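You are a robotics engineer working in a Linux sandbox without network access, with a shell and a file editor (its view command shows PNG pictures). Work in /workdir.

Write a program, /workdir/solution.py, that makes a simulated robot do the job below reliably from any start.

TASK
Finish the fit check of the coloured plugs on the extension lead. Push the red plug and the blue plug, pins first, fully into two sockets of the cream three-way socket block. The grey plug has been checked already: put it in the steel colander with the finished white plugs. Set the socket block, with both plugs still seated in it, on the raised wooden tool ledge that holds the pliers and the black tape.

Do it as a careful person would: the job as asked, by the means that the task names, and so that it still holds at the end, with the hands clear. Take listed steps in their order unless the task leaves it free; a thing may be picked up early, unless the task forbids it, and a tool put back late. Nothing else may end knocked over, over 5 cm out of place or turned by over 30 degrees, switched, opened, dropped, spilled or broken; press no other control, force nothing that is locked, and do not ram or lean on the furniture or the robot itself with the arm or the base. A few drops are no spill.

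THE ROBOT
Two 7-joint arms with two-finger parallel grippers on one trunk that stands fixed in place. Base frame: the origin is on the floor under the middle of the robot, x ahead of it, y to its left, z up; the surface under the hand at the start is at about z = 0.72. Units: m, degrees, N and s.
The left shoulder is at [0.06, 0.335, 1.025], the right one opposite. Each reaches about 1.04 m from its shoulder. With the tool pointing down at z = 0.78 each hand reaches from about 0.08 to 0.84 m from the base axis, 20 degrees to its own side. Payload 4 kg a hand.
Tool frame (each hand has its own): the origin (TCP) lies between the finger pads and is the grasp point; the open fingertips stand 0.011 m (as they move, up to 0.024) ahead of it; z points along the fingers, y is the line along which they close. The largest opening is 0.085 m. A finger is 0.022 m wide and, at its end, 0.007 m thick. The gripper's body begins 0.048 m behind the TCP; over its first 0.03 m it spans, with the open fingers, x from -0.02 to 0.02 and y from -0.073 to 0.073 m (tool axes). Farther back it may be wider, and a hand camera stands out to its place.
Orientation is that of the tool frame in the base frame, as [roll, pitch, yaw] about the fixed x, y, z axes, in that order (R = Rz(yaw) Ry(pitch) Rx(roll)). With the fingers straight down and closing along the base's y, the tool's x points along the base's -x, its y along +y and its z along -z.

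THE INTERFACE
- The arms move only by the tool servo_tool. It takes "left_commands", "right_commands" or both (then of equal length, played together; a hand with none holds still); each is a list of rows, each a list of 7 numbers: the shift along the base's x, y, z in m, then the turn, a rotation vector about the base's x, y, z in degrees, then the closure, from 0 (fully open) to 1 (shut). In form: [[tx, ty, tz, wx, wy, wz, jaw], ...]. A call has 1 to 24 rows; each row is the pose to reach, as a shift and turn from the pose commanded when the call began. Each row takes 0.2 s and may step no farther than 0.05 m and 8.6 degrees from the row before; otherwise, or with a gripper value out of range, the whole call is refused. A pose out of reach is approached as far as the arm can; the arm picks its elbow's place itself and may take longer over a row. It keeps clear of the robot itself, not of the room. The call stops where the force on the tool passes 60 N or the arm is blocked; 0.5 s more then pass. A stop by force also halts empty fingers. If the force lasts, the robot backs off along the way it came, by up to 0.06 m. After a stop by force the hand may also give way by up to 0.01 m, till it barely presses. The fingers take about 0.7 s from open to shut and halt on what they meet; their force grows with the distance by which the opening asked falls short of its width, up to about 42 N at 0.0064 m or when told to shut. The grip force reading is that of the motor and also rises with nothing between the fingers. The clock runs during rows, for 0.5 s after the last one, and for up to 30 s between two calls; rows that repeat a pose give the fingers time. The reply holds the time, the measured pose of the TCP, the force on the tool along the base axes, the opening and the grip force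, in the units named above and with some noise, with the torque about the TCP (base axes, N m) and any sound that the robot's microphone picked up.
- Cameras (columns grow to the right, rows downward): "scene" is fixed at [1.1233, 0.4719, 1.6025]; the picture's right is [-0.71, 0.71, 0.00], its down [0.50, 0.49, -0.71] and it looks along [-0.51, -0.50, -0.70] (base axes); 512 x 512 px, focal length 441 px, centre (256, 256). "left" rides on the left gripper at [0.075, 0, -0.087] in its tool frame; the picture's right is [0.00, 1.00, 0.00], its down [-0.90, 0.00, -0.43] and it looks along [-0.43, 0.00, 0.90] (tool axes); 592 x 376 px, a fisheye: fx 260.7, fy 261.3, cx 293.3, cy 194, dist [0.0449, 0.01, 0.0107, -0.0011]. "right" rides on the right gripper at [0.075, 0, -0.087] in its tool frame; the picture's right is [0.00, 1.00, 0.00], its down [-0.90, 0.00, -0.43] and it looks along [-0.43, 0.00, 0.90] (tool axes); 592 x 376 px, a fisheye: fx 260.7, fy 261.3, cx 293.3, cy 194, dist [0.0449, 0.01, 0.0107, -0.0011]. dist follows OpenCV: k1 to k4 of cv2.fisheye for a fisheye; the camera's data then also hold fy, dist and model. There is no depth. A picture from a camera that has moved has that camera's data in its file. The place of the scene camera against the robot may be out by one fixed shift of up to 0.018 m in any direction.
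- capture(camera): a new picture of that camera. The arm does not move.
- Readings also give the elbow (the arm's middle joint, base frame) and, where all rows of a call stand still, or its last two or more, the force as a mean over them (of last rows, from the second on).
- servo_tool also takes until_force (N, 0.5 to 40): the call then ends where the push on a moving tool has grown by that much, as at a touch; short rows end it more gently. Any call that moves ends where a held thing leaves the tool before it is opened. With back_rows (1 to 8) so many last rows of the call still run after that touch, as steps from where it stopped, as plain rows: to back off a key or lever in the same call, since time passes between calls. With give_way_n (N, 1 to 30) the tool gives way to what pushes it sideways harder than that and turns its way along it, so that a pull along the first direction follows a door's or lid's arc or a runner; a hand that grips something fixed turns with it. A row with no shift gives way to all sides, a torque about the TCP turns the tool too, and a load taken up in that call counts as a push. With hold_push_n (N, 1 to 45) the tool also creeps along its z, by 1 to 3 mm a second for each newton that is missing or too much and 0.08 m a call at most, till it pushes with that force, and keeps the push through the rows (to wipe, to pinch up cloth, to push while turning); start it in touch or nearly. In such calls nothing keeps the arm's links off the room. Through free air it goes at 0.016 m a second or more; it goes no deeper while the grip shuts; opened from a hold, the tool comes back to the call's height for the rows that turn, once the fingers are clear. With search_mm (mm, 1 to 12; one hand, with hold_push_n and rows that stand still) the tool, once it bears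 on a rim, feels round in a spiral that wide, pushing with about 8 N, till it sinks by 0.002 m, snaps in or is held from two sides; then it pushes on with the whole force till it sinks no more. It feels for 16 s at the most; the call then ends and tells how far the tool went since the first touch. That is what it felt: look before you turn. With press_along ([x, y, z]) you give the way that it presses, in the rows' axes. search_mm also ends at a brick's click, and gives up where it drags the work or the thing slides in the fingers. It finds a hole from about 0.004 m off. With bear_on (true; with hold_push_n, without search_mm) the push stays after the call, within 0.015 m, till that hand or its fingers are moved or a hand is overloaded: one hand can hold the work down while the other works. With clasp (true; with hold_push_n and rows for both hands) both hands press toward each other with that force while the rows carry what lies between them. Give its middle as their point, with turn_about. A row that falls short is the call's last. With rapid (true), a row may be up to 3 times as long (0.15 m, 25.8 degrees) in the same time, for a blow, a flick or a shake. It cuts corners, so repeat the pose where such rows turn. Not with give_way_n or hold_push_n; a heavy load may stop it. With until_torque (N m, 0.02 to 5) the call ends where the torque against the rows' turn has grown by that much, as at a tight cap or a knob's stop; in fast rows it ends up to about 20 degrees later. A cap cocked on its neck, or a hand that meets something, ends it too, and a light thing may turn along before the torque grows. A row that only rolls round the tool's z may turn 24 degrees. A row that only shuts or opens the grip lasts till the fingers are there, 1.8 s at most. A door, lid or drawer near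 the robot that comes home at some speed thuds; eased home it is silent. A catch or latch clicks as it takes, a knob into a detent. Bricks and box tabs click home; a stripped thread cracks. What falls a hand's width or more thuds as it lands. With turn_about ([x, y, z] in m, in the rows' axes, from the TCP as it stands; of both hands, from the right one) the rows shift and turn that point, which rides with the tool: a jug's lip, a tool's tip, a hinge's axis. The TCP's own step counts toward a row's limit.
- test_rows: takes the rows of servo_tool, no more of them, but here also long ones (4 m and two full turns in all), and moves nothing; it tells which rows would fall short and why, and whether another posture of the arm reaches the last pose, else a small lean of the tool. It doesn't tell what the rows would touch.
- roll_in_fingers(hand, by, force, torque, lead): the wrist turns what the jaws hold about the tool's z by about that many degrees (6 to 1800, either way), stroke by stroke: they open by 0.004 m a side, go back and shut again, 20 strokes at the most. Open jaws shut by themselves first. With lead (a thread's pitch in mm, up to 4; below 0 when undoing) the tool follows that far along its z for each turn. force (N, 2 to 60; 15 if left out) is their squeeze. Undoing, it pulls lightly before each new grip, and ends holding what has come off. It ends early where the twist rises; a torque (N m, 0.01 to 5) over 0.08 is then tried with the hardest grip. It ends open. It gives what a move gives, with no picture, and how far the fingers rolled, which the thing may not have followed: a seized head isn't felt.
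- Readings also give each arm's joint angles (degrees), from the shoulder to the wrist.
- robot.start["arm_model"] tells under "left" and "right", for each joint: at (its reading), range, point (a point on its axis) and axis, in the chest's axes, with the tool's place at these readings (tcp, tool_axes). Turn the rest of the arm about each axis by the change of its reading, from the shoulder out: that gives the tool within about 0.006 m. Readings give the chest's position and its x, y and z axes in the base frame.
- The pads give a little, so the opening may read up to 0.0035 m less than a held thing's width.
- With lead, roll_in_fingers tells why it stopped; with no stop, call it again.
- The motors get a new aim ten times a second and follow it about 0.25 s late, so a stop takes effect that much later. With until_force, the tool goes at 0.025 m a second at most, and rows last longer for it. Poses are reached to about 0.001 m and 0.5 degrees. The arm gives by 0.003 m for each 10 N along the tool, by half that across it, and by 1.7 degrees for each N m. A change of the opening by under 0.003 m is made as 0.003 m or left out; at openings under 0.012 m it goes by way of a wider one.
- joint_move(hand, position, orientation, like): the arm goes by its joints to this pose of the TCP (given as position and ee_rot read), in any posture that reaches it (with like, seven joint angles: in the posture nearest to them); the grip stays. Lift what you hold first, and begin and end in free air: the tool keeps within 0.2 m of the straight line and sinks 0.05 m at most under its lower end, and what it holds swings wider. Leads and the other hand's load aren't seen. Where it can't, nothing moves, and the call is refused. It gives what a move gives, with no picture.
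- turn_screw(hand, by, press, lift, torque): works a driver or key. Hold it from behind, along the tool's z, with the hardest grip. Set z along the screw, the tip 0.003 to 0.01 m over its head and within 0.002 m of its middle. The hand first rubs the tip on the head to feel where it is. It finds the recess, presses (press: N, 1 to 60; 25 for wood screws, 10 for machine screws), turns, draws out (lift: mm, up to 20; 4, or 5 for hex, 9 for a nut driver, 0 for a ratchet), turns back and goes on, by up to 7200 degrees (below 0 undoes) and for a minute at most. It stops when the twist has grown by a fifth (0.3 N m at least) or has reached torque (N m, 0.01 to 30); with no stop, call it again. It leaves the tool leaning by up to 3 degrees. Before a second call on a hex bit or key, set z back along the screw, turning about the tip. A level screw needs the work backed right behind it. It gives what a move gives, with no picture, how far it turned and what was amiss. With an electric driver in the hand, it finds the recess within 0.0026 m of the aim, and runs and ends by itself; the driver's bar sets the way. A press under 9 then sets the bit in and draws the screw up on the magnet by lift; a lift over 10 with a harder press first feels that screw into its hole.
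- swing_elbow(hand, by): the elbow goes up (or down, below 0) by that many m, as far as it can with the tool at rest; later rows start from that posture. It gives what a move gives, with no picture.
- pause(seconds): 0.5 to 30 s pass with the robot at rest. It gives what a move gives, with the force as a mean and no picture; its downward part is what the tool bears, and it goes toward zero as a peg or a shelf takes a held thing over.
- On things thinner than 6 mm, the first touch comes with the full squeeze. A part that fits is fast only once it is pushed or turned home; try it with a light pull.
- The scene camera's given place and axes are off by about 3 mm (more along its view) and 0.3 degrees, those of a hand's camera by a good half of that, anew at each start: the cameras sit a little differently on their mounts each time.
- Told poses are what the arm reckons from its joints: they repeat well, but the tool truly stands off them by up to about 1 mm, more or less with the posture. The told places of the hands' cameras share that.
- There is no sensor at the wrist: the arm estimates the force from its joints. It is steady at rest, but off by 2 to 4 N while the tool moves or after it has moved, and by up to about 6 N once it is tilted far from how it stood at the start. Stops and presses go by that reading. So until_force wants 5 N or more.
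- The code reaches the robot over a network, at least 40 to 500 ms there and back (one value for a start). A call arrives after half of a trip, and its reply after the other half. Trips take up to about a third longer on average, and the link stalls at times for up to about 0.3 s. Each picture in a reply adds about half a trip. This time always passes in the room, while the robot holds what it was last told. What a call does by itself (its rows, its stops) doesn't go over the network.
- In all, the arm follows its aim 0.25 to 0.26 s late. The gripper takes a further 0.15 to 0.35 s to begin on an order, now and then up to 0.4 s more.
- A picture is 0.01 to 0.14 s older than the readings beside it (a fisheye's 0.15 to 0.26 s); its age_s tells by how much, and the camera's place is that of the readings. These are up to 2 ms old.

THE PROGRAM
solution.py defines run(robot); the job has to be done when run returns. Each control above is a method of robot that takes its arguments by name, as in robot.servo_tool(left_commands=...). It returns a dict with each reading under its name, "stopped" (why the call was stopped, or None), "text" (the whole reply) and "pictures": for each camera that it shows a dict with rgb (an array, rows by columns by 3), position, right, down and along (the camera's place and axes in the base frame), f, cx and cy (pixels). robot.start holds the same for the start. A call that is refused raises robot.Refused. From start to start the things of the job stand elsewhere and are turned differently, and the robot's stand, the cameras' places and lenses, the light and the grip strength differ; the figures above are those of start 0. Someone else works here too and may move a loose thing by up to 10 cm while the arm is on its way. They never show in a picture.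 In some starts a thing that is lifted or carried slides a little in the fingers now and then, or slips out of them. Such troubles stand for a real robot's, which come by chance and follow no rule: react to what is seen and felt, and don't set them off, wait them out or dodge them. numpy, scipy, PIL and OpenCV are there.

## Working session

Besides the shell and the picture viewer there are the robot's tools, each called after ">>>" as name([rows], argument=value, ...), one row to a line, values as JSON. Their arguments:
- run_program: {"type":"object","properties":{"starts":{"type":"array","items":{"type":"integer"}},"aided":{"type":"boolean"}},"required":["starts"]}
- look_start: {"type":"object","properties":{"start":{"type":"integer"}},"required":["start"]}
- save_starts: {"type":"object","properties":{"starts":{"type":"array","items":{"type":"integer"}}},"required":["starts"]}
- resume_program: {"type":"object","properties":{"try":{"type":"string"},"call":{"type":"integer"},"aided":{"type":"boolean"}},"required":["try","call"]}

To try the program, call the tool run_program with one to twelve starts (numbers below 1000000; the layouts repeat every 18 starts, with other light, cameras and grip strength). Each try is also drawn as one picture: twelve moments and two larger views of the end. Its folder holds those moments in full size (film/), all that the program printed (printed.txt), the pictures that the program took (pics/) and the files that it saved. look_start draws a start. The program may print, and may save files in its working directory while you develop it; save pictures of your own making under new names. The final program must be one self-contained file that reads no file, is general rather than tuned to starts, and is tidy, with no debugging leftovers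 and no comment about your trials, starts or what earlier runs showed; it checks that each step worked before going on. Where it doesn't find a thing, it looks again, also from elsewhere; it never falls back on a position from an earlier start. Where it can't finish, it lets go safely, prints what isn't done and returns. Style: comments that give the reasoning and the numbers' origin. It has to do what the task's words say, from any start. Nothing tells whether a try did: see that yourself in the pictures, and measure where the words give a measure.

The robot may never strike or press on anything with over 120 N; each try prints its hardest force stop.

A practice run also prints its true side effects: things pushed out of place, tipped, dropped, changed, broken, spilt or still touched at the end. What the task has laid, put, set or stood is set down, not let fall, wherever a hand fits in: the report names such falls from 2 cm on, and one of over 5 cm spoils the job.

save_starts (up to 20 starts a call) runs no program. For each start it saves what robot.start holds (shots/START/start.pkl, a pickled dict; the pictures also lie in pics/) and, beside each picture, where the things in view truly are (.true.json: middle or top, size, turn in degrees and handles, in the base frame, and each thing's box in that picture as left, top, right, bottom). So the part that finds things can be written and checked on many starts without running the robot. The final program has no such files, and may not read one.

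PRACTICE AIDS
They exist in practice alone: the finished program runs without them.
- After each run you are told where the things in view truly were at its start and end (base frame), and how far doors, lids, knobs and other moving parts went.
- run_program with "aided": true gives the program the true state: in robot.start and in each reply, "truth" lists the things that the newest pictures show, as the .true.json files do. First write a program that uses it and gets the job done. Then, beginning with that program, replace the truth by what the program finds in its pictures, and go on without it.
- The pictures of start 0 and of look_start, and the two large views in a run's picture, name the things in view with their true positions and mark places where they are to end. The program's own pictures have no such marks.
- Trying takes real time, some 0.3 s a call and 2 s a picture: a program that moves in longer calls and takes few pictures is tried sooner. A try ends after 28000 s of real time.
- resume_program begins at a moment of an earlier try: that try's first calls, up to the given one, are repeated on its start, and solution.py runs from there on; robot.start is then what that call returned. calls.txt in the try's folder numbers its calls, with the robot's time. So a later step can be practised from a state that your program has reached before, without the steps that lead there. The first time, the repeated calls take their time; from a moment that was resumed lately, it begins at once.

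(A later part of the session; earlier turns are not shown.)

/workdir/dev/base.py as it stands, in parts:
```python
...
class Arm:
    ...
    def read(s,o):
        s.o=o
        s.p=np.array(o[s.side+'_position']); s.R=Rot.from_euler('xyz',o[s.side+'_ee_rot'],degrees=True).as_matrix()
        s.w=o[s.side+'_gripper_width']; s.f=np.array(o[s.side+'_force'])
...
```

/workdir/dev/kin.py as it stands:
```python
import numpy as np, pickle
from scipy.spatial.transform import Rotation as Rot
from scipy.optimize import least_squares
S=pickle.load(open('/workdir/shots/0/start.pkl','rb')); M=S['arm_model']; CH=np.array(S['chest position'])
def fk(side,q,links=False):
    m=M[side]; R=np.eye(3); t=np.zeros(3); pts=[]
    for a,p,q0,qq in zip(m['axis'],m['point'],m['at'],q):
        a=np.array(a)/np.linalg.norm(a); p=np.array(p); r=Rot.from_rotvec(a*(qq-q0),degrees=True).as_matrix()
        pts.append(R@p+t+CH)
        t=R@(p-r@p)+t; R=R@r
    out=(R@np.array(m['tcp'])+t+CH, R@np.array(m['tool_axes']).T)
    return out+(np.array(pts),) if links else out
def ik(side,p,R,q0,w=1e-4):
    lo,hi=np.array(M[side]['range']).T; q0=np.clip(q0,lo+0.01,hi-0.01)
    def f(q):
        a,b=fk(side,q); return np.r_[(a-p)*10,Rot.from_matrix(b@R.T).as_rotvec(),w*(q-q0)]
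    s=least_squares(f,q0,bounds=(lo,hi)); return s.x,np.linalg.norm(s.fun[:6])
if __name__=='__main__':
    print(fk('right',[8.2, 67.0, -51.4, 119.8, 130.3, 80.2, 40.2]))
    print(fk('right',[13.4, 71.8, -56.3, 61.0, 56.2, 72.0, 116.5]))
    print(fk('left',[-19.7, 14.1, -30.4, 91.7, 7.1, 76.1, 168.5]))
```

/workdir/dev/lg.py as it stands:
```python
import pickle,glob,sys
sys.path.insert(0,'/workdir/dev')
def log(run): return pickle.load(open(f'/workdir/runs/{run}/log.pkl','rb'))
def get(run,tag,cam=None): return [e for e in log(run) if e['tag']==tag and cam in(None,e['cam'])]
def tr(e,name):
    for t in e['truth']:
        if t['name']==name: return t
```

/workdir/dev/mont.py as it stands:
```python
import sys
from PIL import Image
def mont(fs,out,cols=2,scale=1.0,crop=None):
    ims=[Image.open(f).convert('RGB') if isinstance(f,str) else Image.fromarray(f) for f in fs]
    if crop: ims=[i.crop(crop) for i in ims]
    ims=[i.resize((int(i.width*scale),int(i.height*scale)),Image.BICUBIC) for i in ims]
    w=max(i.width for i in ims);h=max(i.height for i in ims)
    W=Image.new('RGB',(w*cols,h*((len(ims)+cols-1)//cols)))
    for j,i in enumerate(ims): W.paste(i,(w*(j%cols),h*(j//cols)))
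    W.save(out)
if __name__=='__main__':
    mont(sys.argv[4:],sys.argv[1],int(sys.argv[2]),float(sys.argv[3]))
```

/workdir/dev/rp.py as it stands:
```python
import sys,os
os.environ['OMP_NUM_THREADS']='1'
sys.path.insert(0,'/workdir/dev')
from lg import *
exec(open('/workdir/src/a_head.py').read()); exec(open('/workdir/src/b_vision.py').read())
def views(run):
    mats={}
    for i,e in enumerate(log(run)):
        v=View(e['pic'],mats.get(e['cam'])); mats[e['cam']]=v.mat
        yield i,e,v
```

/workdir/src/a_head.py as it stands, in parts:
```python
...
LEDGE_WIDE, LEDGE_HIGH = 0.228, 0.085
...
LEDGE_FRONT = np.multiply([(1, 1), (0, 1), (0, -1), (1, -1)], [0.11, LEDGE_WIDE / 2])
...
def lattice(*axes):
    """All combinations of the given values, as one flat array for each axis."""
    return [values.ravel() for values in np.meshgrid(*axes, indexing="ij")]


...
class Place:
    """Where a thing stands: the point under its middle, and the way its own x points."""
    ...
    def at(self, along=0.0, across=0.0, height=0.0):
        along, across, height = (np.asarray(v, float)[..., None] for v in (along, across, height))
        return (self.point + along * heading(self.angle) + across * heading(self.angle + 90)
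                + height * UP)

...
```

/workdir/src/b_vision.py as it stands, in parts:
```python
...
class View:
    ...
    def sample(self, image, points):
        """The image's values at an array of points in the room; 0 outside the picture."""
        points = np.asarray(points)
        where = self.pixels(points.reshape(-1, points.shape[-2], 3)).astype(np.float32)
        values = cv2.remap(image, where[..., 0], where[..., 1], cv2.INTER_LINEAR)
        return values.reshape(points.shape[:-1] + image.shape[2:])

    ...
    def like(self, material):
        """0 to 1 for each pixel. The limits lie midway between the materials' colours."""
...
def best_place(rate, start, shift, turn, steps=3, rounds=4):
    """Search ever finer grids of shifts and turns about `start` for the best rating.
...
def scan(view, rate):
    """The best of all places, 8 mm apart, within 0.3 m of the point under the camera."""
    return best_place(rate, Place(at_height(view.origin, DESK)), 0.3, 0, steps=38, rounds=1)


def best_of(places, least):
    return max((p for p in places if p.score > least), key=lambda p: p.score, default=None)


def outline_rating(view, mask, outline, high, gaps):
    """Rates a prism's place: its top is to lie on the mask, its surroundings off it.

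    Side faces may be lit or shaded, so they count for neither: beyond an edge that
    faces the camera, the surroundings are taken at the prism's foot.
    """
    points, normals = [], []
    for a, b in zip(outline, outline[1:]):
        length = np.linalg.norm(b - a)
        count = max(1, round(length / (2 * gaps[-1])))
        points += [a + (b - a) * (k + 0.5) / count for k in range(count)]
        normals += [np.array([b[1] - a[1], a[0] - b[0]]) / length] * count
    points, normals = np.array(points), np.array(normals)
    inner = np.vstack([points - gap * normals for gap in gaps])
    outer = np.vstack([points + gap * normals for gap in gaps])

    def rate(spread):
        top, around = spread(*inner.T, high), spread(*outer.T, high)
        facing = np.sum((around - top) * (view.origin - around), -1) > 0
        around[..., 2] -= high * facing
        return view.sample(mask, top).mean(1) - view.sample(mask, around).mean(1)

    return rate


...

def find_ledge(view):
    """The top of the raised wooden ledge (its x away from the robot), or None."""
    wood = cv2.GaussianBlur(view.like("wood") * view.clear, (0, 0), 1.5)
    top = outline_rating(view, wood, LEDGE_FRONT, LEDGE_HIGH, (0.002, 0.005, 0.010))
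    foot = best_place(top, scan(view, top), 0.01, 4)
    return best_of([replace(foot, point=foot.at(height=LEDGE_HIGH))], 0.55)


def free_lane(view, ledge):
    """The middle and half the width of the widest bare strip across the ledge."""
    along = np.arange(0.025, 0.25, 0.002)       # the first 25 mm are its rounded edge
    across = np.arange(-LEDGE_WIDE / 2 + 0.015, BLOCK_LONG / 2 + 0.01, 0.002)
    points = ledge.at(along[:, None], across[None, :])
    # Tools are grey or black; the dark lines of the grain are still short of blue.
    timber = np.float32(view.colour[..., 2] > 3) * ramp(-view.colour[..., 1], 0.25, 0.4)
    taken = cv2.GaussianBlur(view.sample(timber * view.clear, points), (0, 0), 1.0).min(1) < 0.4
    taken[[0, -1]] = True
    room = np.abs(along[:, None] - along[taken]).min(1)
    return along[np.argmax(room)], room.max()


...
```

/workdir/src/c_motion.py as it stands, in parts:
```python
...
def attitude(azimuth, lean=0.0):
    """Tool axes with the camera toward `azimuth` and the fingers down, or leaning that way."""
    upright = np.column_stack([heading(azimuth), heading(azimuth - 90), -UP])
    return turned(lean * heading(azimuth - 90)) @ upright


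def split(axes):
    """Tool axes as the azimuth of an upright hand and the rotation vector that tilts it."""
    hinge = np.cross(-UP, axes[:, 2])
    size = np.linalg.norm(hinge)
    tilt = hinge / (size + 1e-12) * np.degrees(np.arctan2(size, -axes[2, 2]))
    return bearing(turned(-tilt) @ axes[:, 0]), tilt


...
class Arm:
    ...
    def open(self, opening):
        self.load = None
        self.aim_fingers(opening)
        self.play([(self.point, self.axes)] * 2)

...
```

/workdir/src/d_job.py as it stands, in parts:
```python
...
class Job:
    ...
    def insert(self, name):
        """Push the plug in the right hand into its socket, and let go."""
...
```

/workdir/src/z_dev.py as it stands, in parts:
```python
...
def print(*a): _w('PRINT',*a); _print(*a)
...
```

```bash
cd /workdir && cat > /tmp/k.py <<'E'
import sys; sys.path.insert(0,'/workdir/dev')
from kin import *
exec(open('/workdir/src/a_head.py').read()); exec(open('/workdir/src/c_motion.py').read())
print(M['left']['range'])
for side,p,az,q0 in (('left',(0.45,0.42,1.0),180,[10,25,-15,85,6,72,165]),('left',(0.48,0.40,1.0),180,[10,25,-15,85,6,72,165]),('right',(0.42,-0.48,1.0),0,[5,25,-5,85,3,70,-5]),('right',(0.45,-0.48,1.0),0,[5,25,-5,85,3,70,-5])):
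    q,e=ik(side,np.array(p),attitude(az),np.array(q0,float)); print(side,p,np.round(q),e)
E
python3 /tmp/k.py; grep -n "out of reach\|stopped\|PRINT" runs/016_start59/log.txt runs/016_start63/log.txt | cut -c1-330 | head -20
```

```text
[[-175.0, 175.0], [-126.0, 126.0], [-175.0, 175.0], [2.0, 145.0], [-175.0, 175.0], [-117.0, 117.0], [-175.0, 175.0]]
left (0.45, 0.42, 1.0) [-49.  22. -50.  96.  18.  70. 175.] 0.0001562963580450787
left (0.48, 0.4, 1.0) [-37.  23. -39.  92.  15.  70. 175.] 0.00012327512622520225
right (0.42, -0.48, 1.0) [-19.  14.   5.  99.  -1.  67.  24.] 4.094958952885772e-05
right (0.45, -0.48, 1.0) [-19.  17.   3.  94.  -1.  68.  22.] 3.606776123876393e-05
runs/016_start59/log.txt:155:106 207.4 L travel<close_in<uncover [0.5641, -0.1622, 0.8744] w 0.0552 f -2.5 [52, 61, 0, 41, 19, 75, 99] left hand out of reach, approached as far as the arm can: row 12 (row 12: the arm would meet the other arm; short by 0.017 m and 1.0 degrees)
runs/016_start59/log.txt:156:107 209.0 L travel<close_in<uncover [0.5637, -0.1633, 0.873] w 0.0552 f -2.4 [52, 61, 0, 41, 19, 75, 99] left hand out of reach, approached as far as the arm can: row 1 (row 1: the arm would meet the other arm; short by 0.032 m and 1.0 degrees)
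runs/016_start59/log.txt:160:109 211.9 L grip<pick<shelve_block [0.5637, -0.1632, 0.8719] w 0.0552 f -2.0 [52, 61, 0, 41, 19, 75, 99] left hand out of reach, approached as far as the arm can: row 1 (row 1: the arm would meet the other arm; short by 0.032 m and 0.0 degrees)
runs/016_start59/log.txt:161:110 215.5 L lower<grip<pick [0.5633, -0.1634, 0.8613] w 0.0552 f -1.7 [37, 72, -65, 40, 79, 91, 83] left hand out of reach, approached as far as the arm can: row 3 (row 3: the arm would meet the other arm; short by 0.005 m and 0.0 degrees)
runs/016_start59/log.txt:163:112 217.7 L travel<close_in<uncover [0.564, -0.1672, 0.8947] w 0.0552 f -3.5 [39, 71, -65, 36, 78, 94, 86] left hand out of reach, approached as far as the arm can: row 1 (row 1: the arm would meet the other arm; short by 0.01 m and 0.0 degrees)
runs/016_start59/log.txt:167:114 220.3 L grip<pick<shelve_block [0.5636, -0.1676, 0.8945] w 0.0552 f -2.8 [39, 71, -65, 36, 78, 94, 86] left hand out of reach, approached as far as the arm can: row 1 (row 1: the arm would meet the other arm; short by 0.029 m and 0.0 degrees)
runs/016_start59/log.txt:168:115 221.2 L lower<grip<pick [0.5638, -0.1674, 0.8945] w 0.0552 f -2.6 [39, 71, -65, 36, 78, 94, 86] left hand out of reach, approached as far as the arm can: row 1 (row 1: the arm would meet the other arm; short by 0.005 m and 0.0 degrees)
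runs/016_start59/log.txt:170:117 223.5 L travel<close_in<uncover [0.5614, -0.1749, 0.9104] w 0.0552 f -0.1 [40, 70, -65, 34, 79, 94, 87] left hand out of reach, approached as far as the arm can: row 2 (row 2: the arm would meet the other arm; short by 0.025 m and 0.0 degrees)
runs/016_start59/log.txt:174:119 226.0 L grip<pick<shelve_block [0.5614, -0.175, 0.9105] w 0.0552 f -0.1 [40, 70, -66, 35, 79, 94, 87] left hand out of reach, approached as far as the arm can: row 1 (row 1: the arm would meet the other arm; short by 0.035 m and 1.0 degrees)
runs/016_start59/log.txt:175:120 226.9 L lower<grip<pick [0.5612, -0.1751, 0.9099] w 0.0552 f 0.6 [40, 70, -66, 35, 79, 94, 87] left hand out of reach, approached as far as the arm can: row 1 (row 1: the arm would meet the other arm; short by 0.004 m and 0.0 degrees)
runs/016_start59/log.txt:177:122 229.9 L travel<close_in<uncover [0.5628, -0.1792, 0.9353] w 0.0552 f 29.5 [39, 68, -68, 32, 76, 95, 88] left hand out of reach, approached as far as the arm can: row 2 (row 2: the arm would meet the other arm; short by 0.007 m and 0.0 degrees)
runs/016_start59/log.txt:181:124 232.5 L grip<pick<shelve_block [0.5627, -0.1797, 0.9347] w 0.0552 f 29.4 [39, 68, -68, 32, 76, 95, 88] left hand out of reach, approached as far as the arm can: row 1 (row 1: the arm would meet the other arm; short by 0.032 m and 1.0 degrees)
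runs/016_start59/log.txt:182:125 233.4 L lower<grip<pick [0.5626, -0.1798, 0.9346] w 0.0552 f 29.7 [39, 68, -68, 32, 76, 95, 88] left hand out of reach, approached as far as the arm can: row 1 (row 1: the arm would meet the other arm; short by 0.005 m and 0.0 degrees)
runs/016_start59/log.txt:184:PRINT trying to set the socket block on the ledge: the fingers find no clean grip on the socket block
runs/016_start59/log.txt:200:136 254.3 L travel<close_in<uncover [0.5635, -0.1617, 0.8745] w 0.0552 f -2.0 [52, 61, 0, 41, 19, 75, 100] left hand out of reach, approached as far as the arm can: row 12 (row 12: the arm would meet the other arm; short by 0.018 m and 1.0 degrees)
runs/016_start59/log.txt:201:137 255.2 L travel<close_in<uncover [0.5641, -0.1623, 0.8729] w 0.0552 f -1.9 [52, 61, 0, 41, 19, 74, 100] left hand out of reach, approached as far as the arm can: row 1 (row 1: the arm would meet the other arm; short by 0.032 m and 1.0 degrees)
runs/016_start59/log.txt:205:139 257.7 L grip<pick<shelve_block [0.5642, -0.1625, 0.8718] w 0.0552 f -1.8 [52, 61, 0, 41, 19, 74, 100] left hand out of reach, approached as far as the arm can: row 1 (row 1: the arm would meet the other arm; short by 0.032 m and 0.0 degrees)
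runs/016_start59/log.txt:206:140 258.6 L lower<grip<pick [0.5642, -0.1626, 0.8719] w 0.0552 f -1.9 [52, 61, 0, 41, 19, 74, 100] left hand out of reach, approached as far as the arm can: row 1 (row 1: the arm would meet the other arm; short by 0.005 m and 0.0 degrees)
runs/016_start59/log.txt:208:142 260.8 L travel<close_in<uncover [0.5638, -0.1675, 0.8981] w 0.0552 f -2.7 [53, 60, 0, 37, 19, 78, 100] left hand out of reach, approached as far as the arm can: row 2 (row 2: the arm would meet the other arm; short by 0.026 m and 0.0 degrees)
runs/016_start59/log.txt:212:144 263.1 L grip<pick<shelve_block [0.5641, -0.1678, 0.8978] w 0.0552 f -2.8 [53, 60, 0, 38, 19, 78, 100] left hand out of reach, approached as far as the arm can: row 1 (row 1: the arm would meet the other arm; short by 0.031 m and 0.0 degrees)
```

```bash
cd /workdir && cat > dev/wood.py <<'E'
# colours of ledge top vs surroundings over all see_ledge pictures
exec(open('/workdir/dev/rp.py').read())
import glob
for run in sorted(r.split('/')[-2] for r in glob.glob('/workdir/runs/01[1-9]*/log.pkl')):
    for i,e,v in views(run):
        if 'see_ledge' not in e['tag']: continue
        t=tr(e,'tool ledge')
        if t is None: continue
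        front=np.array([t['centre'][0]-0.166,t['centre'][1],0.805])
        L=Place(front)
        def col(al,ac,h=0):
            P=L.at(*lattice(al,ac,[h])); ok=v.sample(v.clear,P)>0.99
            c=v.sample(cv2.GaussianBlur(v.colour,(0,0),1.5),P)[ok]
            return np.round(np.median(c,0),2) if len(c) else None
        print(run[4:],i,np.round(v.origin,2),'topR',col(np.arange(.02,.1,.004),np.arange(-.1,-.03,.004)),'topL',col(np.arange(.02,.1,.004),np.arange(.03,.1,.004)),'R',col(np.arange(.07,.11,.004),np.arange(-.15,-.125,.004)),'L',col(np.arange(.07,.11,.004),np.arange(.125,.15,.004)),'F',col(np.arange(-.03,-.01,.004),np.arange(-.1,.1,.004)))
        break
E
python3 dev/wood.py
```

```text
Traceback (most recent call last):
  File "/workdir/dev/wood.py", line 9, in <module>
    front=np.array([t['centre'][0]-0.166,t['centre'][1],0.805])
                    ~^^^^^^^^^^
KeyError: 'centre'
```

```bash
cd /workdir && python3 - <<'E'
import sys; sys.path.insert(0,'dev')
from lg import *
for e in log('016_start80'):
    t=tr(e,'tool ledge')
    if t: print(t); break
E
sed -i "s/t\['centre'\]\[0\]-0.166,t\['centre'\]\[1\]/t['top'][0]-0.166,t['top'][1]/" dev/wood.py; python3 dev/wood.py
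```

```text
{'name': 'tool ledge', 'top': [0.65, 0.275, 0.805], 'size': [0.19, 0.28], 'yaw': -90.0}
start36 24 [0.42 0.25 1.09] topR [ 0.49 -0.69  4.41] topL [ 0.47 -0.77  4.52] R [ 0.23 -0.09  4.3 ] L [ 0.33 -0.27  3.88] F [ 0.47 -0.34  4.22]
start38 40 [0.42 0.25 1.09] topR [ 0.5  -0.66  4.41] topL [ 0.49 -0.73  4.47] R [ 0.24 -0.11  4.3 ] L [ 0.46 -0.39  3.77] F [ 0.46 -0.35  4.06]
start46 20 [0.42 0.25 1.09] topR [ 0.51 -0.65  4.35] topL [ 0.52 -0.82  4.33] R [ 0.24 -0.11  4.22] L [ 0.53 -0.49  3.55] F [ 0.48 -0.38  4.02]
start48 19 [0.43 0.25 1.09] topR [ 0.51 -0.69  4.42] topL [ 0.49 -0.75  4.47] R [ 0.25 -0.11  4.22] L [ 0.44 -0.37  3.93] F [ 0.34 -0.26  4.14]
start54 19 [0.43 0.25 1.09] topR [ 0.49 -0.63  4.42] topL [ 0.49 -0.74  4.44] R [ 0.24 -0.1   4.29] L [ 0.27 -0.22  3.83] F [ 0.43 -0.3   4.13]
start56 22 [0.42 0.25 1.09] topR [ 0.53 -0.78  4.18] topL [ 0.51 -0.82  4.24] R [ 0.26 -0.12  3.84] L [ 0.49 -0.44  3.4 ] F [ 0.46 -0.37  3.98]
start58 17 [0.43 0.25 1.09] topR [ 0.5  -0.65  4.36] topL [ 0.5  -0.75  4.4 ] R [ 0.25 -0.11  4.15] L [ 0.42 -0.3   3.71] F [ 0.28 -0.22  4.16]
start62 17 [0.43 0.25 1.09] topR [ 0.52 -0.77  4.16] topL [ 0.51 -0.84  4.22] R [ 0.25 -0.11  4.23] L [ 0.31 -0.27  3.49] F [ 0.5  -0.41  3.84]
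start65 17 [0.43 0.25 1.09] topR [ 0.52 -0.71  4.38] topL [ 0.51 -0.77  4.42] R [ 0.25 -0.11  4.2 ] L [ 0.51 -0.48  3.62] F [ 0.48 -0.41  4.03]
start66 17 [0.43 0.25 1.09] topR [ 0.52 -0.76  4.3 ] topL [ 0.5  -0.8   4.35] R [ 0.26 -0.11  4.2 ] L [ 0.46 -0.39  3.81] F [ 0.41 -0.31  4.02]
start69 17 [0.43 0.25 1.09] topR [ 0.51 -0.63  4.43] topL [ 0.51 -0.76  4.43] R [ 0.26 -0.12  4.19] L [ 0.48 -0.4   3.83] F [ 0.4  -0.31  4.07]
start70 17 [0.43 0.25 1.09] topR [ 0.46 -0.47  4.46] topL [ 0.48 -0.62  4.46] R [ 0.24 -0.09  4.22] L [ 0.11 -0.16  4.42] F [ 0.09 -0.12  4.5 ]
start59 17 [0.43 0.25 1.09] topR [ 0.51 -0.74  4.36] topL [ 0.5  -0.8   4.45] R [ 0.24 -0.11  4.19] L [ 0.34 -0.27  3.82] F [ 0.49 -0.39  4.06]
start61 18 [0.42 0.25 1.09] topR [ 0.55 -0.85  4.2 ] topL [ 0.53 -0.88  4.22] R [ 0.27 -0.13  4.13] L [ 0.5  -0.44  3.68] F [ 0.43 -0.39  3.98]
start63 17 [0.42 0.25 1.09] topR [ 0.43 -0.42  4.62] topL [ 0.45 -0.62  4.6 ] R [ 0.23 -0.09  4.27] L [ 0.49 -0.36  3.82] F [ 0.09 -0.14  4.4 ]
start67 17 [0.42 0.25 1.09] topR [ 0.51 -0.72  4.42] topL [ 0.49 -0.79  4.49] R [ 0.23 -0.09  4.24] L [ 0.48 -0.36  3.85] F [ 0.1  -0.17  4.3 ]
start72 18 [0.42 0.25 1.09] topR [ 0.51 -0.68  4.5 ] topL [ 0.5  -0.75  4.65] R [ 0.23 -0.09  4.35] L [ 0.32 -0.24  3.99] F [ 0.44 -0.32  4.35]
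start74 32 [0.43 0.25 1.09] topR [ 0.51 -0.73  4.35] topL [ 0.5  -0.79  4.4 ] R [ 0.25 -0.13  4.02] L [ 0.51 -0.46  3.68] F [ 0.48 -0.38  4.11]
start80 17 [0.42 0.25 1.09] topR [ 0.49 -0.63  4.45] topL [ 0.49 -0.74  4.5 ] R [ 0.24 -0.1   4.31] L [ 0.27 -0.22  3.91] F [ 0.48 -0.35  4.07]
```

```bash
cd /workdir && cat > dev/wood2.py <<'E'
exec(open('/workdir/dev/rp.py').read())
from mont import mont
import glob
ims=[]
for run,k in (('016_start63',0),('015_start70',0),('016_start80',0),('016_start80',2),('016_start80',3)):
    j=0
    for i,e,v in views(run):
        if 'see_ledge' not in e['tag']: continue
        if j==k:
            ims+=[e['pic']['rgb'][:240],np.dstack([np.uint8(255*v.like('wood'))]*3)[:240]]
        j+=1
mont(ims,'/tmp/m.png',2,0.9)
E
python3 dev/wood2.py; grep -h "= find_ledge" runs/01[1-6]*/log.txt | awk '{print $NF}' | sort | uniq -c | tr '\n' ' '
```

```text
      1 s0.63)       4 s0.64)       9 s0.65)       2 s0.66)       9 s0.67)      14 s0.68)       3 s0.69)       4 s0.70)       5 s0.71)       6 s0.72)       3 s0.73)      10 s0.74)       8 s0.75)      11 s0.76)      11 s0.77)       8 s0.78)      11 s0.79)       6 s0.80)       3 s0.81)      12 s0.82)      14 s0.83)       5 s0.84)       7 s0.85)       2 s0.86)       2 s0.87)       1 s0.88)      10 s0.89)       1 s0.90) 
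```

View /tmp/m.png

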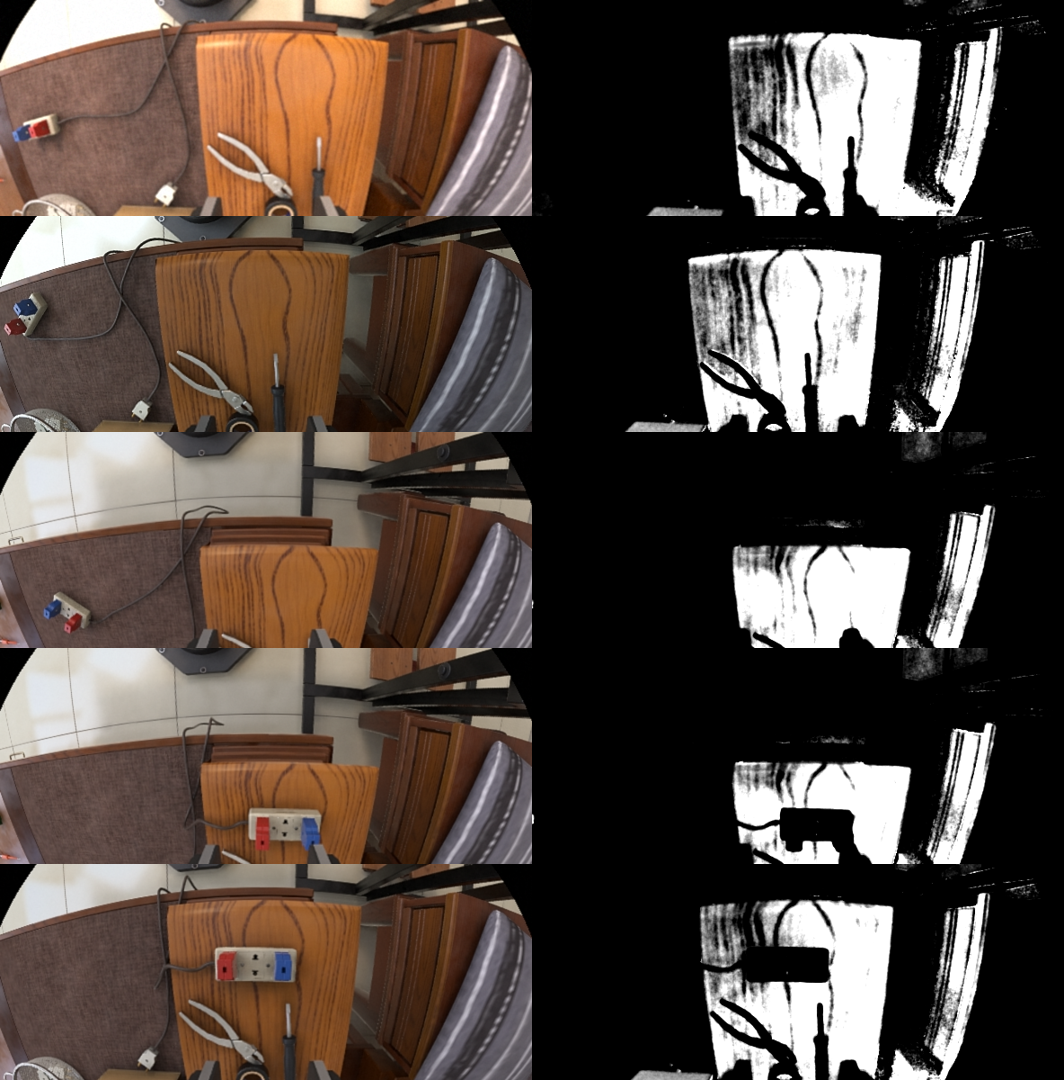

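```bash
cd /workdir && python3 - <<'E'
import re
p='src/b_vision.py'; s=open(p).read()
old=s[s.index('def find_ledge(view):'):s.index('def free_lane')]
new='''def find_ledge(view):
    """The top of the raised wooden ledge (its x away from the robot), or None."""
    # Closing fills in the dark lines of the grain, which are up to 8 pixels wide.
    wood = cv2.morphologyEx(view.like("wood"), cv2.MORPH_CLOSE, np.ones((11, 11), np.uint8))
    wood = cv2.GaussianBlur(wood * view.clear, (0, 0), 1.5)
    top = outline_rating(view, wood, LEDGE_FRONT, LEDGE_HIGH, (0.002, 0.005, 0.010))
    foot = best_place(top, scan(view, top), 0.01, 4)
    return best_of([replace(foot, point=foot.at(height=LEDGE_HIGH))], 0.55)


'''
open(p,'w').write(s.replace(old,new))
E
cat > dev/t6.py <<'E'
exec(open('/workdir/dev/rp.py').read())
import glob
from multiprocessing import Pool
def one(run):
    out=[];seen=set()
    for i,e,v in views(run):
        if 'see_ledge' not in e['tag']: continue
        t=tr(e,'tool ledge')
        if t is None: continue
        b=tr(e,'three-way socket block'); on=bool(b and b['centre'][2]>0.8)
        key=(tuple(np.round(v.origin,2)),on)
        if key in seen: continue
        seen.add(key)
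        p=find_ledge(v)
        out.append((run,i,on,np.round(v.origin[0]-t['top'][0],2),None if p is None else np.round(1000*(p.point-t['top']+[0.166,0,0])[:2]),None if p is None else (round(p.angle,1),round(p.score,2))))
    return out
runs=sorted(r.split('/')[-2] for r in glob.glob('/workdir/runs/01[1-9]*/log.pkl'))
with Pool(2) as P: R=sum(P.map(one,runs),[])
ok=[r for r in R if r[4] is not None]
E=np.array([r[4] for r in ok]); print(len(R),len(ok),E.mean(0),E.std(0),np.abs(E).max(0),sorted(r[5][1] for r in ok)[:10], np.abs([r[5][0] for r in ok]).max())
for r in R:
    if r[4] is None or np.abs(r[4]).max()>8: print(r)
E
time python3 dev/t6.py
```

```text
62 62 [ 5.58064516 10.27419355] [21.0870304   1.87659055] [101.  14.] [0.6, 0.61, 0.61, 0.66, 0.66, 0.67, 0.67, 0.67, 0.67, 0.68] 4.2
('011_start36', 24, False, np.float32(-0.23), array([ 7., 12.]), (0.5, 0.89))
('011_start36', 25, False, np.float32(-0.12), array([ 8., 10.]), (2.5, 0.69))
('011_start36', 42, False, np.float32(-0.22), array([ 4., 12.]), (0.5, 0.9))
('011_start38', 41, False, np.float32(-0.13), array([ 2., 11.]), (0.8, 0.73))
('011_start38', 47, False, np.float32(-0.13), array([ 2., 11.]), (0.8, 0.73))
('011_start46', 20, False, np.float32(-0.23), array([ 1., 10.]), (1.0, 0.77))
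('011_start46', 21, False, np.float32(-0.13), array([2., 9.]), (0.8, 0.68))
('011_start48', 19, False, np.float32(-0.17), array([-1.,  9.]), (1.2, 0.74))
('011_start48', 20, False, np.float32(-0.13), array([ 1., 12.]), (0.2, 0.73))
('015_start54', 19, False, np.float32(-0.22), array([ 1., 10.]), (0.5, 0.87))
('015_start54', 20, False, np.float32(-0.13), array([ 3., 10.]), (0.5, 0.73))
('015_start54', 24, False, np.float32(-0.13), array([ 3., 10.]), (0.5, 0.72))
('015_start56', 22, False, np.float32(-0.23), array([-2.,  9.]), (1.5, 0.86))
('015_start56', 23, False, np.float32(-0.13), array([ 0., 12.]), (0.0, 0.7))
('015_start56', 25, False, np.float32(-0.13), array([ 0., 12.]), (-0.2, 0.7))
('015_start58', 17, False, np.float32(-0.17), array([ 1., 10.]), (0.0, 0.82))
('015_start58', 18, False, np.float32(-0.13), array([ 2., 11.]), (-0.2, 0.75))
('015_start62', 18, False, np.float32(-0.13), array([-8., 12.]), (-4.2, 0.68))
('015_start62', 24, False, np.float32(-0.13), array([-10.,  10.]), (-2.5, 0.67))
('015_start66', 17, False, np.float32(-0.17), array([-0., 10.]), (0.5, 0.77))
('015_start66', 18, False, np.float32(-0.13), array([ 2., 11.]), (0.0, 0.67))
('015_start69', 17, False, np.float32(-0.17), array([ 1., 10.]), (0.2, 0.81))
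('015_start69', 18, False, np.float32(-0.13), array([ 2., 12.]), (0.0, 0.77))
('015_start69', 22, False, np.float32(-0.13), array([ 2., 12.]), (-0.2, 0.82))
('015_start70', 17, False, np.float32(-0.12), array([ 1., 11.]), (-0.2, 0.78))
('015_start70', 18, False, np.float32(-0.13), array([0., 9.]), (-0.2, 0.79))
('015_start70', 20, False, np.float32(-0.13), array([ 1., 10.]), (-0.2, 0.77))
('016_start59', 17, False, np.float32(-0.22), array([ 1., 10.]), (0.2, 0.76))
('016_start59', 18, False, np.float32(-0.12), array([-2., 12.]), (-1.5, 0.69))
('016_start59', 32, False, np.float32(-0.12), array([-1., 12.]), (-1.2, 0.67))
('016_start61', 18, False, np.float32(-0.18), array([-4., 11.]), (-0.2, 0.74))
('016_start61', 19, False, np.float32(-0.13), array([-1., 13.]), (0.2, 0.68))
('016_start61', 22, True, np.float32(-0.18), array([-3., 10.]), (0.2, 0.78))
('016_start61', 23, True, np.float32(-0.14), array([95., 13.]), (0.0, 0.7))
('016_start63', 17, False, np.float32(-0.12), array([-2., 13.]), (0.8, 0.73))
('016_start63', 18, False, np.float32(-0.13), array([-1., 14.]), (0.5, 0.75))
('016_start63', 21, False, np.float32(-0.12), array([-2., 14.]), (0.2, 0.73))
('016_start67', 17, False, np.float32(-0.13), array([-7., 13.]), (-4.0, 0.66))
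('016_start67', 18, False, np.float32(-0.13), array([ 2., 10.]), (0.2, 0.66))
('016_start67', 21, True, np.float32(-0.13), array([101.,   9.]), (-0.5, 0.68))
('016_start67', 22, True, np.float32(-0.12), array([3., 9.]), (0.5, 0.67))
('016_start72', 18, False, np.float32(-0.23), array([3., 9.]), (0.2, 0.89))
('016_start72', 26, True, np.float32(-0.12), array([98., 10.]), (-0.5, 0.69))
('016_start74', 33, False, np.float32(-0.13), array([ 1., 11.]), (-0.5, 0.77))
('016_start74', 36, True, np.float32(-0.23), array([3., 9.]), (0.8, 0.74))
('016_start74', 37, True, np.float32(-0.13), array([ 1., 12.]), (-0.5, 0.77))
('016_start80', 17, False, np.float32(-0.23), array([ 1., 11.]), (0.2, 0.86))
('016_start80', 18, False, np.float32(-0.13), array([ 1., 12.]), (0.0, 0.71))
('016_start80', 23, True, np.float32(-0.22), array([-1., 11.]), (0.0, 0.87))
('016_start80', 24, True, np.float32(-0.13), array([-0., 11.]), (-0.2, 0.72))
('016_start80', 30, True, np.float32(-0.23), array([-1., 11.]), (0.0, 0.87))
real	0m19.614s
user	0m32.326s
sys	0m2.380s
```

```bash
cd /workdir && cat > dev/t7.py <<'E'
exec(open('/workdir/dev/rp.py').read())
from mont import mont
ims=[]
for run,k in (('016_start67',18),('015_start62',18),('016_start59',18),('016_start80',17)):
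    for i,e,v in views(run):
        if i!=k: continue
        t=tr(e,'tool ledge'); L=Place(np.array(t['top'])+[-0.166,0.01,0])
        al,ac=np.meshgrid(np.arange(-0.05,0.16,0.001),np.arange(-0.15,0.15,0.001),indexing='ij')
        P=L.at(al,ac)
        wood = cv2.morphologyEx(v.like("wood"), cv2.MORPH_CLOSE, np.ones((11, 11), np.uint8))*v.clear
        a=np.ascontiguousarray(v.sample(e['pic']['rgb'],P)); b=np.dstack([np.uint8(255*v.sample(wood,P))]*3)
        for im in (a,b): cv2.rectangle(im,(36,50),(264,160),(0,255,0),1)
        ims+=[a,b]
mont(ims,'/tmp/m.png',4,1)
E
python3 dev/t7.py
```

```text
(no output)
```

View /tmp/m.png

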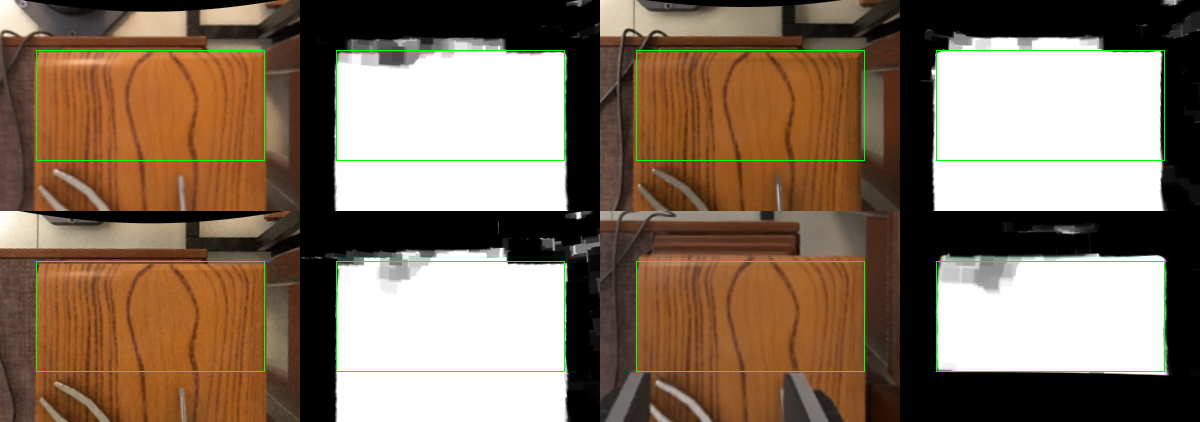

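```bash
cd /workdir && python3 - <<'E'
p='src/b_vision.py'; s=open(p).read()
s=s.replace("count = max(1, round(length / (2 * gaps[-1])))","count = max(1, round(length / (2 * gaps[1])))")
s=s.replace("(0.002, 0.005, 0.010))","(0.003, 0.008, 0.02, 0.03))")
open(p,'w').write(s)
E
sed -i 's/+\[0.166,0,0\]/+[0.166,-0.01,0]/; s/>8: print/>6: print/' dev/t6.py; python3 dev/t6.py
```

```text
62 62 [0.75806452 0.06451613] [3.34897906 1.88261116] [9. 5.] [0.7, 0.7, 0.74, 0.74, 0.75, 0.76, 0.77, 0.77, 0.77, 0.77] 3.8
('011_start36', 25, False, np.float32(-0.12), array([9., 0.]), (2.5, 0.84))
('015_start62', 18, False, np.float32(-0.13), array([-9.,  1.]), (-3.8, 0.84))
('015_start62', 24, False, np.float32(-0.13), array([-9.,  2.]), (-3.8, 0.84))
```

```bash
cd /workdir && grep -h "out of reach" runs/01[1-6]*/log.txt | grep -v "meet the other" | cut -c1-260 | head -20; echo; for r in runs/01[1-6]*; do n=$(grep -c "out of reach" $r/log.txt); [ $n -gt 0 ] && echo $r $n; done; grep -h "stopped\|blocked" runs/01[1-6]*/log.txt | cut -c1-250 | head
```

```text
9 21.8 R travel<lead_end<clear_block [0.6974, 0.0074, 0.8696] w 0.0853 f 1.0 [28, 77, -18, 2, 18, 100, 60] right hand out of reach, approached as far as the arm can: row 4 (row 4: joint 4 at its end (1 is at the shoulder); short by 0.023 m and 0.0 degrees)
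10 22.9 R travel<lead_end<clear_block [0.6991, 0.0059, 0.8669] w 0.0853 f -0.2 [27, 78, -18, 1, 18, 100, 60] right hand out of reach, approached as far as the arm can: row 1 (row 1: joint 4 at its end (1 is at the shoulder); short by 0.023 m and 1.0 degrees)
26 51.9 R travel<lead_end<clear_block [0.6968, 0.0075, 0.8696] w 0.0853 f -0.5 [28, 77, -16, 2, 16, 100, 60] right hand out of reach, approached as far as the arm can: row 4 (row 4: joint 4 at its end (1 is at the shoulder); short by 0.023 m and 0.0 degrees)
27 53.0 R travel<lead_end<clear_block [0.6997, 0.0059, 0.8667] w 0.0853 f 1.0 [28, 78, -16, 1, 16, 100, 60] right hand out of reach, approached as far as the arm can: row 1 (row 1: joint 4 at its end (1 is at the shoulder); short by 0.023 m and 1.0 degrees)
42 77.3 R travel<lead_end<clear_block [0.6873, 0.0223, 0.8694] w 0.0853 f 1.1 [29, 77, -13, 2, 13, 101, 64] right hand out of reach, approached as far as the arm can: row 3 (row 3: joint 4 at its end (1 is at the shoulder); short by 0.01 m and 0.0 degrees)
43 78.2 R travel<lead_end<clear_block [0.6889, 0.0219, 0.8686] w 0.0853 f 0.3 [29, 78, -13, 1, 12, 101, 64] right hand out of reach, approached as far as the arm can: row 1 (row 1: joint 4 at its end (1 is at the shoulder); short by 0.022 m and 1.0 degrees)
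211 369.5 R travel<lead_end<shelve_block [0.7028, -0.0241, 0.8945] w 0.0393 f 0.6 [25, 75, -8, 2, 9, 103, 50] right hand out of reach, approached as far as the arm can: row 10 (row 10: joint 4 at its end (1 is at the shoulder); short by 0.01 m and 3.0 degrees)
212 370.4 R travel<lead_end<shelve_block [0.7033, -0.0216, 0.8921] w 0.0393 f -0.2 [26, 76, -8, 1, 9, 103, 51] right hand out of reach, approached as far as the arm can: row 1 (row 1: joint 4 at its end (1 is at the shoulder); short by 0.019 m and 5.0 degrees)
232 400.2 R travel<lead_end<shelve_block [0.7044, -0.0215, 0.8934] w 0.0393 f 0.4 [25, 75, -10, 2, 10, 102, 51] right hand out of reach, approached as far as the arm can: row 10 (row 10: joint 4 at its end (1 is at the shoulder); short by 0.008 m and 2.0 degre
233 401.2 R travel<lead_end<shelve_block [0.7054, -0.0189, 0.8909] w 0.0393 f 0.1 [26, 76, -10, 1, 10, 102, 52] right hand out of reach, approached as far as the arm can: row 1 (row 1: joint 4 at its end (1 is at the shoulder); short by 0.019 m and 5.0 degrees
253 431.3 R travel<lead_end<shelve_block [0.7041, -0.021, 0.8931] w 0.0393 f 0.3 [25, 75, -12, 2, 12, 102, 51] right hand out of reach, approached as far as the arm can: row 10 (row 10: joint 4 at its end (1 is at the shoulder); short by 0.007 m and 2.0 degree
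254 432.2 R travel<lead_end<shelve_block [0.7053, -0.0197, 0.8907] w 0.0393 f 0.5 [26, 76, -12, 1, 11, 102, 52] right hand out of reach, approached as far as the arm can: row 1 (row 1: joint 4 at its end (1 is at the shoulder); short by 0.019 m and 5.0 degrees
274 464.1 R travel<lead_end<shelve_block [0.7046, -0.0216, 0.8928] w 0.0393 f 1.0 [25, 76, -14, 1, 14, 103, 51] right hand out of reach, approached as far as the arm can: row 10 (row 10: joint 4 at its end (1 is at the shoulder); short by 0.004 m and 1.0 degre
275 465.1 R travel<lead_end<shelve_block [0.7056, -0.0198, 0.8897] w 0.0393 f 0.0 [25, 76, -14, 1, 14, 102, 52] right hand out of reach, approached as far as the arm can: row 1 (row 1: joint 4 at its end (1 is at the shoulder); short by 0.018 m and 4.0 degrees
295 497.0 R travel<lead_end<shelve_block [0.7051, -0.0195, 0.8921] w 0.0393 f 0.0 [25, 75, -12, 2, 12, 102, 52] right hand out of reach, approached as far as the arm can: row 11 (row 11: joint 4 at its end (1 is at the shoulder); short by 0.028 m and 8.0 degre
296 498.2 R travel<lead_end<shelve_block [0.7068, -0.0179, 0.8891] w 0.0393 f -0.7 [26, 76, -12, 1, 12, 102, 53] right hand out of reach, approached as far as the arm can: row 1 (row 1: joint 4 at its end (1 is at the shoulder); short by 0.028 m and 7.0 degree
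316 531.0 R travel<lead_end<shelve_block [0.7047, -0.0224, 0.8932] w 0.0393 f -0.4 [25, 75, -14, 3, 14, 102, 51] right hand out of reach, approached as far as the arm can: row 10 (row 10: joint 4 at its end (1 is at the shoulder); short by 0.004 m and 1.0 degr
317 531.9 R travel<lead_end<shelve_block [0.7053, -0.0205, 0.8914] w 0.0393 f 0.1 [25, 75, -14, 3, 14, 101, 51] right hand out of reach, approached as far as the arm can: row 1 (row 1: joint 4 at its end (1 is at the shoulder); short by 0.019 m and 5.0 degrees
90 146.2 R travel<lead_end<shelve_block [0.7048, -0.0581, 0.9371] w 0.04 f 2.0 [23, 72, 0, 2, 0, 106, 21] right hand out of reach, approached as far as the arm can: row 6 (row 6: joint 4 at its end (1 is at the shoulder); short by 0.01 m and 2.0 degrees)
91 147.8 R travel<lead_end<shelve_block [0.7061, -0.0563, 0.9353] w 0.04 f -1.1 [23, 72, 1, 2, 0, 106, 21] right hand out of reach, approached as far as the arm can: row 1 (row 1: joint 4 at its end (1 is at the shoulder); short by 0.037 m and 7.0 degrees)

runs/011_start38 18
runs/011_start52 4
runs/015_start56 2
runs/016_start59 78
runs/016_start63 24
runs/016_start67 1
runs/016_start74 2
114 195.2 L rise<pick<shelve_block [0.4864, -0.1831, 0.8821] w 0.0552 f -0.9 [52, 60, 7, 38, -7, 84, 40] stops so far: 1 stopped in row 2 (left hand): the arm was blocked (hand on the other arm)
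PRINT trying to set the socket block on the ledge: the left arm was stopped: stopped in row 2 (left hand): the arm was blocked (hand on the other arm); the commanded pose is now the measured one
130 224.0 L rise<pick<shelve_block [0.4872, -0.1832, 0.8823] w 0.0552 f -0.6 [52, 60, 7, 38, -7, 84, 40] stops so far: 2 stopped in row 2 (left hand): the arm was blocked (hand on the other arm)
PRINT trying to set the socket block on the ledge: the left arm was stopped: stopped in row 2 (left hand): the arm was blocked (hand on the other arm); the commanded pose is now the measured one
146 251.6 L rise<pick<shelve_block [0.4877, -0.1833, 0.8806] w 0.0547 f 0.7 [52, 60, 7, 39, -7, 83, 39] stops so far: 3 stopped in row 2 (left hand): the arm was blocked (hand on the other arm)
PRINT trying to set the socket block on the ledge: the left arm was stopped: stopped in row 2 (left hand): the arm was blocked (hand on the other arm); the commanded pose is now the measured one
162 279.4 L rise<pick<shelve_block [0.486, -0.1833, 0.8804] w 0.0552 f -0.1 [52, 60, 7, 39, -7, 83, 39] stops so far: 4 stopped in row 2 (left hand): the arm was blocked (hand on the other arm)
PRINT trying to set the socket block on the ledge: the left arm was stopped: stopped in row 2 (left hand): the arm was blocked (hand on the other arm); the commanded pose is now the measured one
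178 307.5 L rise<pick<shelve_block [0.4876, -0.1842, 0.8827] w 0.0552 f 0.7 [52, 60, 7, 39, -7, 83, 39] stops so far: 5 stopped in row 2 (left hand): the arm was blocked (hand on the other arm)
PRINT trying to set the socket block on the ledge: the left arm was stopped: stopped in row 2 (left hand): the arm was blocked (hand on the other arm); the commanded pose is now the measured onegrep: runs/012_start48/log.txt: No such file or directory
bash: [: -gt: unary operator expected
grep: runs/013_start47/log.txt: No such file or directory
bash: [: -gt: unary operator expected
grep: runs/014_start47/log.txt: No such file or directory
bash: [: -gt: unary operator expected
```

```bash
cd /workdir && grep -n "PRINT\|look_from\|find_plug red\|find_block\|lift_lead" runs/016_start74/log.txt | cut -c1-140 | head -70
```

```text
5:      = find_block Place([0.5935 0.0266] -2.0 s1.16)
6:      = find_plug red Place([0.5501 0.0773] 176.9 s0.84)
13:      = find_block Place([0.5935 0.0241] -2.2 s1.43)
15:8 24.2 R lift_lead<uncover<seat_plug [0.6279, 0.0323, 0.8195] w 0.0177 f -1.8 
16:9 25.2 R lift_lead<uncover<seat_plug [0.628, 0.0326, 0.786] w 0.0177 f -2.7 
17:10 27.3 R lower<lift_lead<uncover [0.6278, 0.0321, 0.7662] w 0.0177 f -1.8 
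18:11 29.0 R shut<lift_lead<uncover [0.6277, 0.0321, 0.7662] w 0.0039 f -1.6 
19:12 29.9 R rise<lift_lead<uncover [0.628, 0.0326, 0.7731] w 0.0039 f -2.3 
20:13 31.4 R lift_lead<uncover<seat_plug [0.6496, 0.0638, 0.7739] w 0.0039 f -1.2 
21:14 32.6 R lower<lift_lead<uncover [0.6497, 0.0634, 0.7653] w 0.0039 f -0.9 
22:15 34.1 R open<lift_lead<uncover [0.6497, 0.0634, 0.7657] w 0.018 f -0.9 
23:16 35.1 R rise<lift_lead<uncover [0.6499, 0.0635, 0.7968] w 0.018 f -1.8 
28:      = find_block Place([0.593  0.0246] -1.9 s1.63)
34:      = find_block Place([0.5923 0.0251] -1.9 s1.51)
39:      = find_block Place([0.5941 0.0247] -1.9 s1.47)
48:33 65.8 L look_from_both_sides<pick<seat_plug [0.5495, -0.0241, 0.8077] w 0.0396 f -0.5 
49:34 PIC 6 left look_from_both_sides<pick<seat_plug
51:      = find_block Place([0.5952 0.0256] -2.4 s1.65)
52:35 72.0 L look_from_both_sides<pick<seat_plug [0.5498, -0.024, 0.808] w 0.0396 f -0.6 
53:36 PIC 7 left look_from_both_sides<pick<seat_plug
55:      = find_block None
72:      = find_block Place([0.5929 0.0254] -1.9 s1.58)
90:      = find_block Place([0.5933 0.0272] 176.9 s1.34)
91:      = find_plug red Place([0.5494 0.076 ] 178.1 s0.83)
97:      = find_block Place([0.5939 0.0271] 178.0 s1.70)
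104:      = find_plug red Place([0.5497 0.0753] 179.4 s0.96)
106:72 145.2 L look_from_both_sides<pick<seat_plug [0.5498, 0.0762, 0.8072] w 0.0396 f -0.9 
107:73 PIC 13 left look_from_both_sides<pick<seat_plug
108:      = find_plug red Place([0.553  0.0754] 179.4 s0.87)
109:      = find_block Place([0.596  0.0282] 177.2 s1.75)
110:74 152.1 L look_from_both_sides<pick<seat_plug [0.5489, 0.0764, 0.8076] w 0.0396 f -0.3 
111:75 PIC 14 left look_from_both_sides<pick<seat_plug
112:      = find_plug red Place([0.55   0.0749] -180.0 s0.96)
113:      = find_block None
114:PRINT trying to seat the red and blue plugs: there is no room for the fingers beside the red plug
119:      = find_block Place([0.5944 0.0297] 177.2 s1.36)
120:      = find_plug red Place([0.5498 0.0787] 178.1 s0.81)
126:      = find_block Place([0.5945 0.0264] 177.6 s1.65)
133:      = find_plug red Place([0.5496 0.0752] 178.8 s0.95)
135:88 181.1 L look_from_both_sides<pick<seat_plug [0.549, 0.0795, 0.8075] w 0.0396 f 0.1 
136:89 PIC 18 left look_from_both_sides<pick<seat_plug
137:      = find_plug red Place([0.5524 0.0752] 179.4 s0.88)
138:      = find_block Place([0.5959 0.0278] 177.2 s1.76)
139:90 188.0 L look_from_both_sides<pick<seat_plug [0.5499, 0.0785, 0.8078] w 0.0396 f 0.2 
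140:91 PIC 19 left look_from_both_sides<pick<seat_plug
141:      = find_plug red Place([0.5504 0.0754] 178.1 s0.93)
142:      = find_block None
143:PRINT trying to seat the red and blue plugs: there is no room for the fingers beside the red plug
148:      = find_block Place([0.5956 0.0304] 176.9 s1.35)
149:      = find_plug red Place([0.5516 0.08  ] 176.2 s0.84)
155:      = find_block Place([0.5944 0.0262] 177.6 s1.65)
162:      = find_plug red Place([0.55   0.0754] -179.4 s0.90)
164:104 220.4 L look_from_both_sides<pick<seat_plug [0.552, 0.0792, 0.808] w 0.0396 f -0.1 
165:105 PIC 23 left look_from_both_sides<pick<seat_plug
166:      = find_plug red Place([0.5525 0.0758] 178.8 s0.88)
167:      = find_block Place([0.5961 0.0286] 177.2 s1.75)
168:106 227.5 L look_from_both_sides<pick<seat_plug [0.5523, 0.0792, 0.8076] w 0.0396 f 0.3 
169:107 PIC 24 left look_from_both_sides<pick<seat_plug
170:      = find_plug red Place([0.5504 0.0754] 177.5 s0.91)
171:      = find_block None
188:      = find_block Place([0.5946 0.0252] 178.0 s1.51)
207:      = find_block Place([0.596  0.0266] 178.0 s1.45)
242:      = find_block None
247:      = find_block Place([0.5958 0.028 ] 176.9 s1.44)
253:      = find_block Place([0.5968 0.0274] 176.5 s1.83)
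277:      = find_block Place([0.5579 0.3262] -90.8 s1.73)
279:PRINT all done
```

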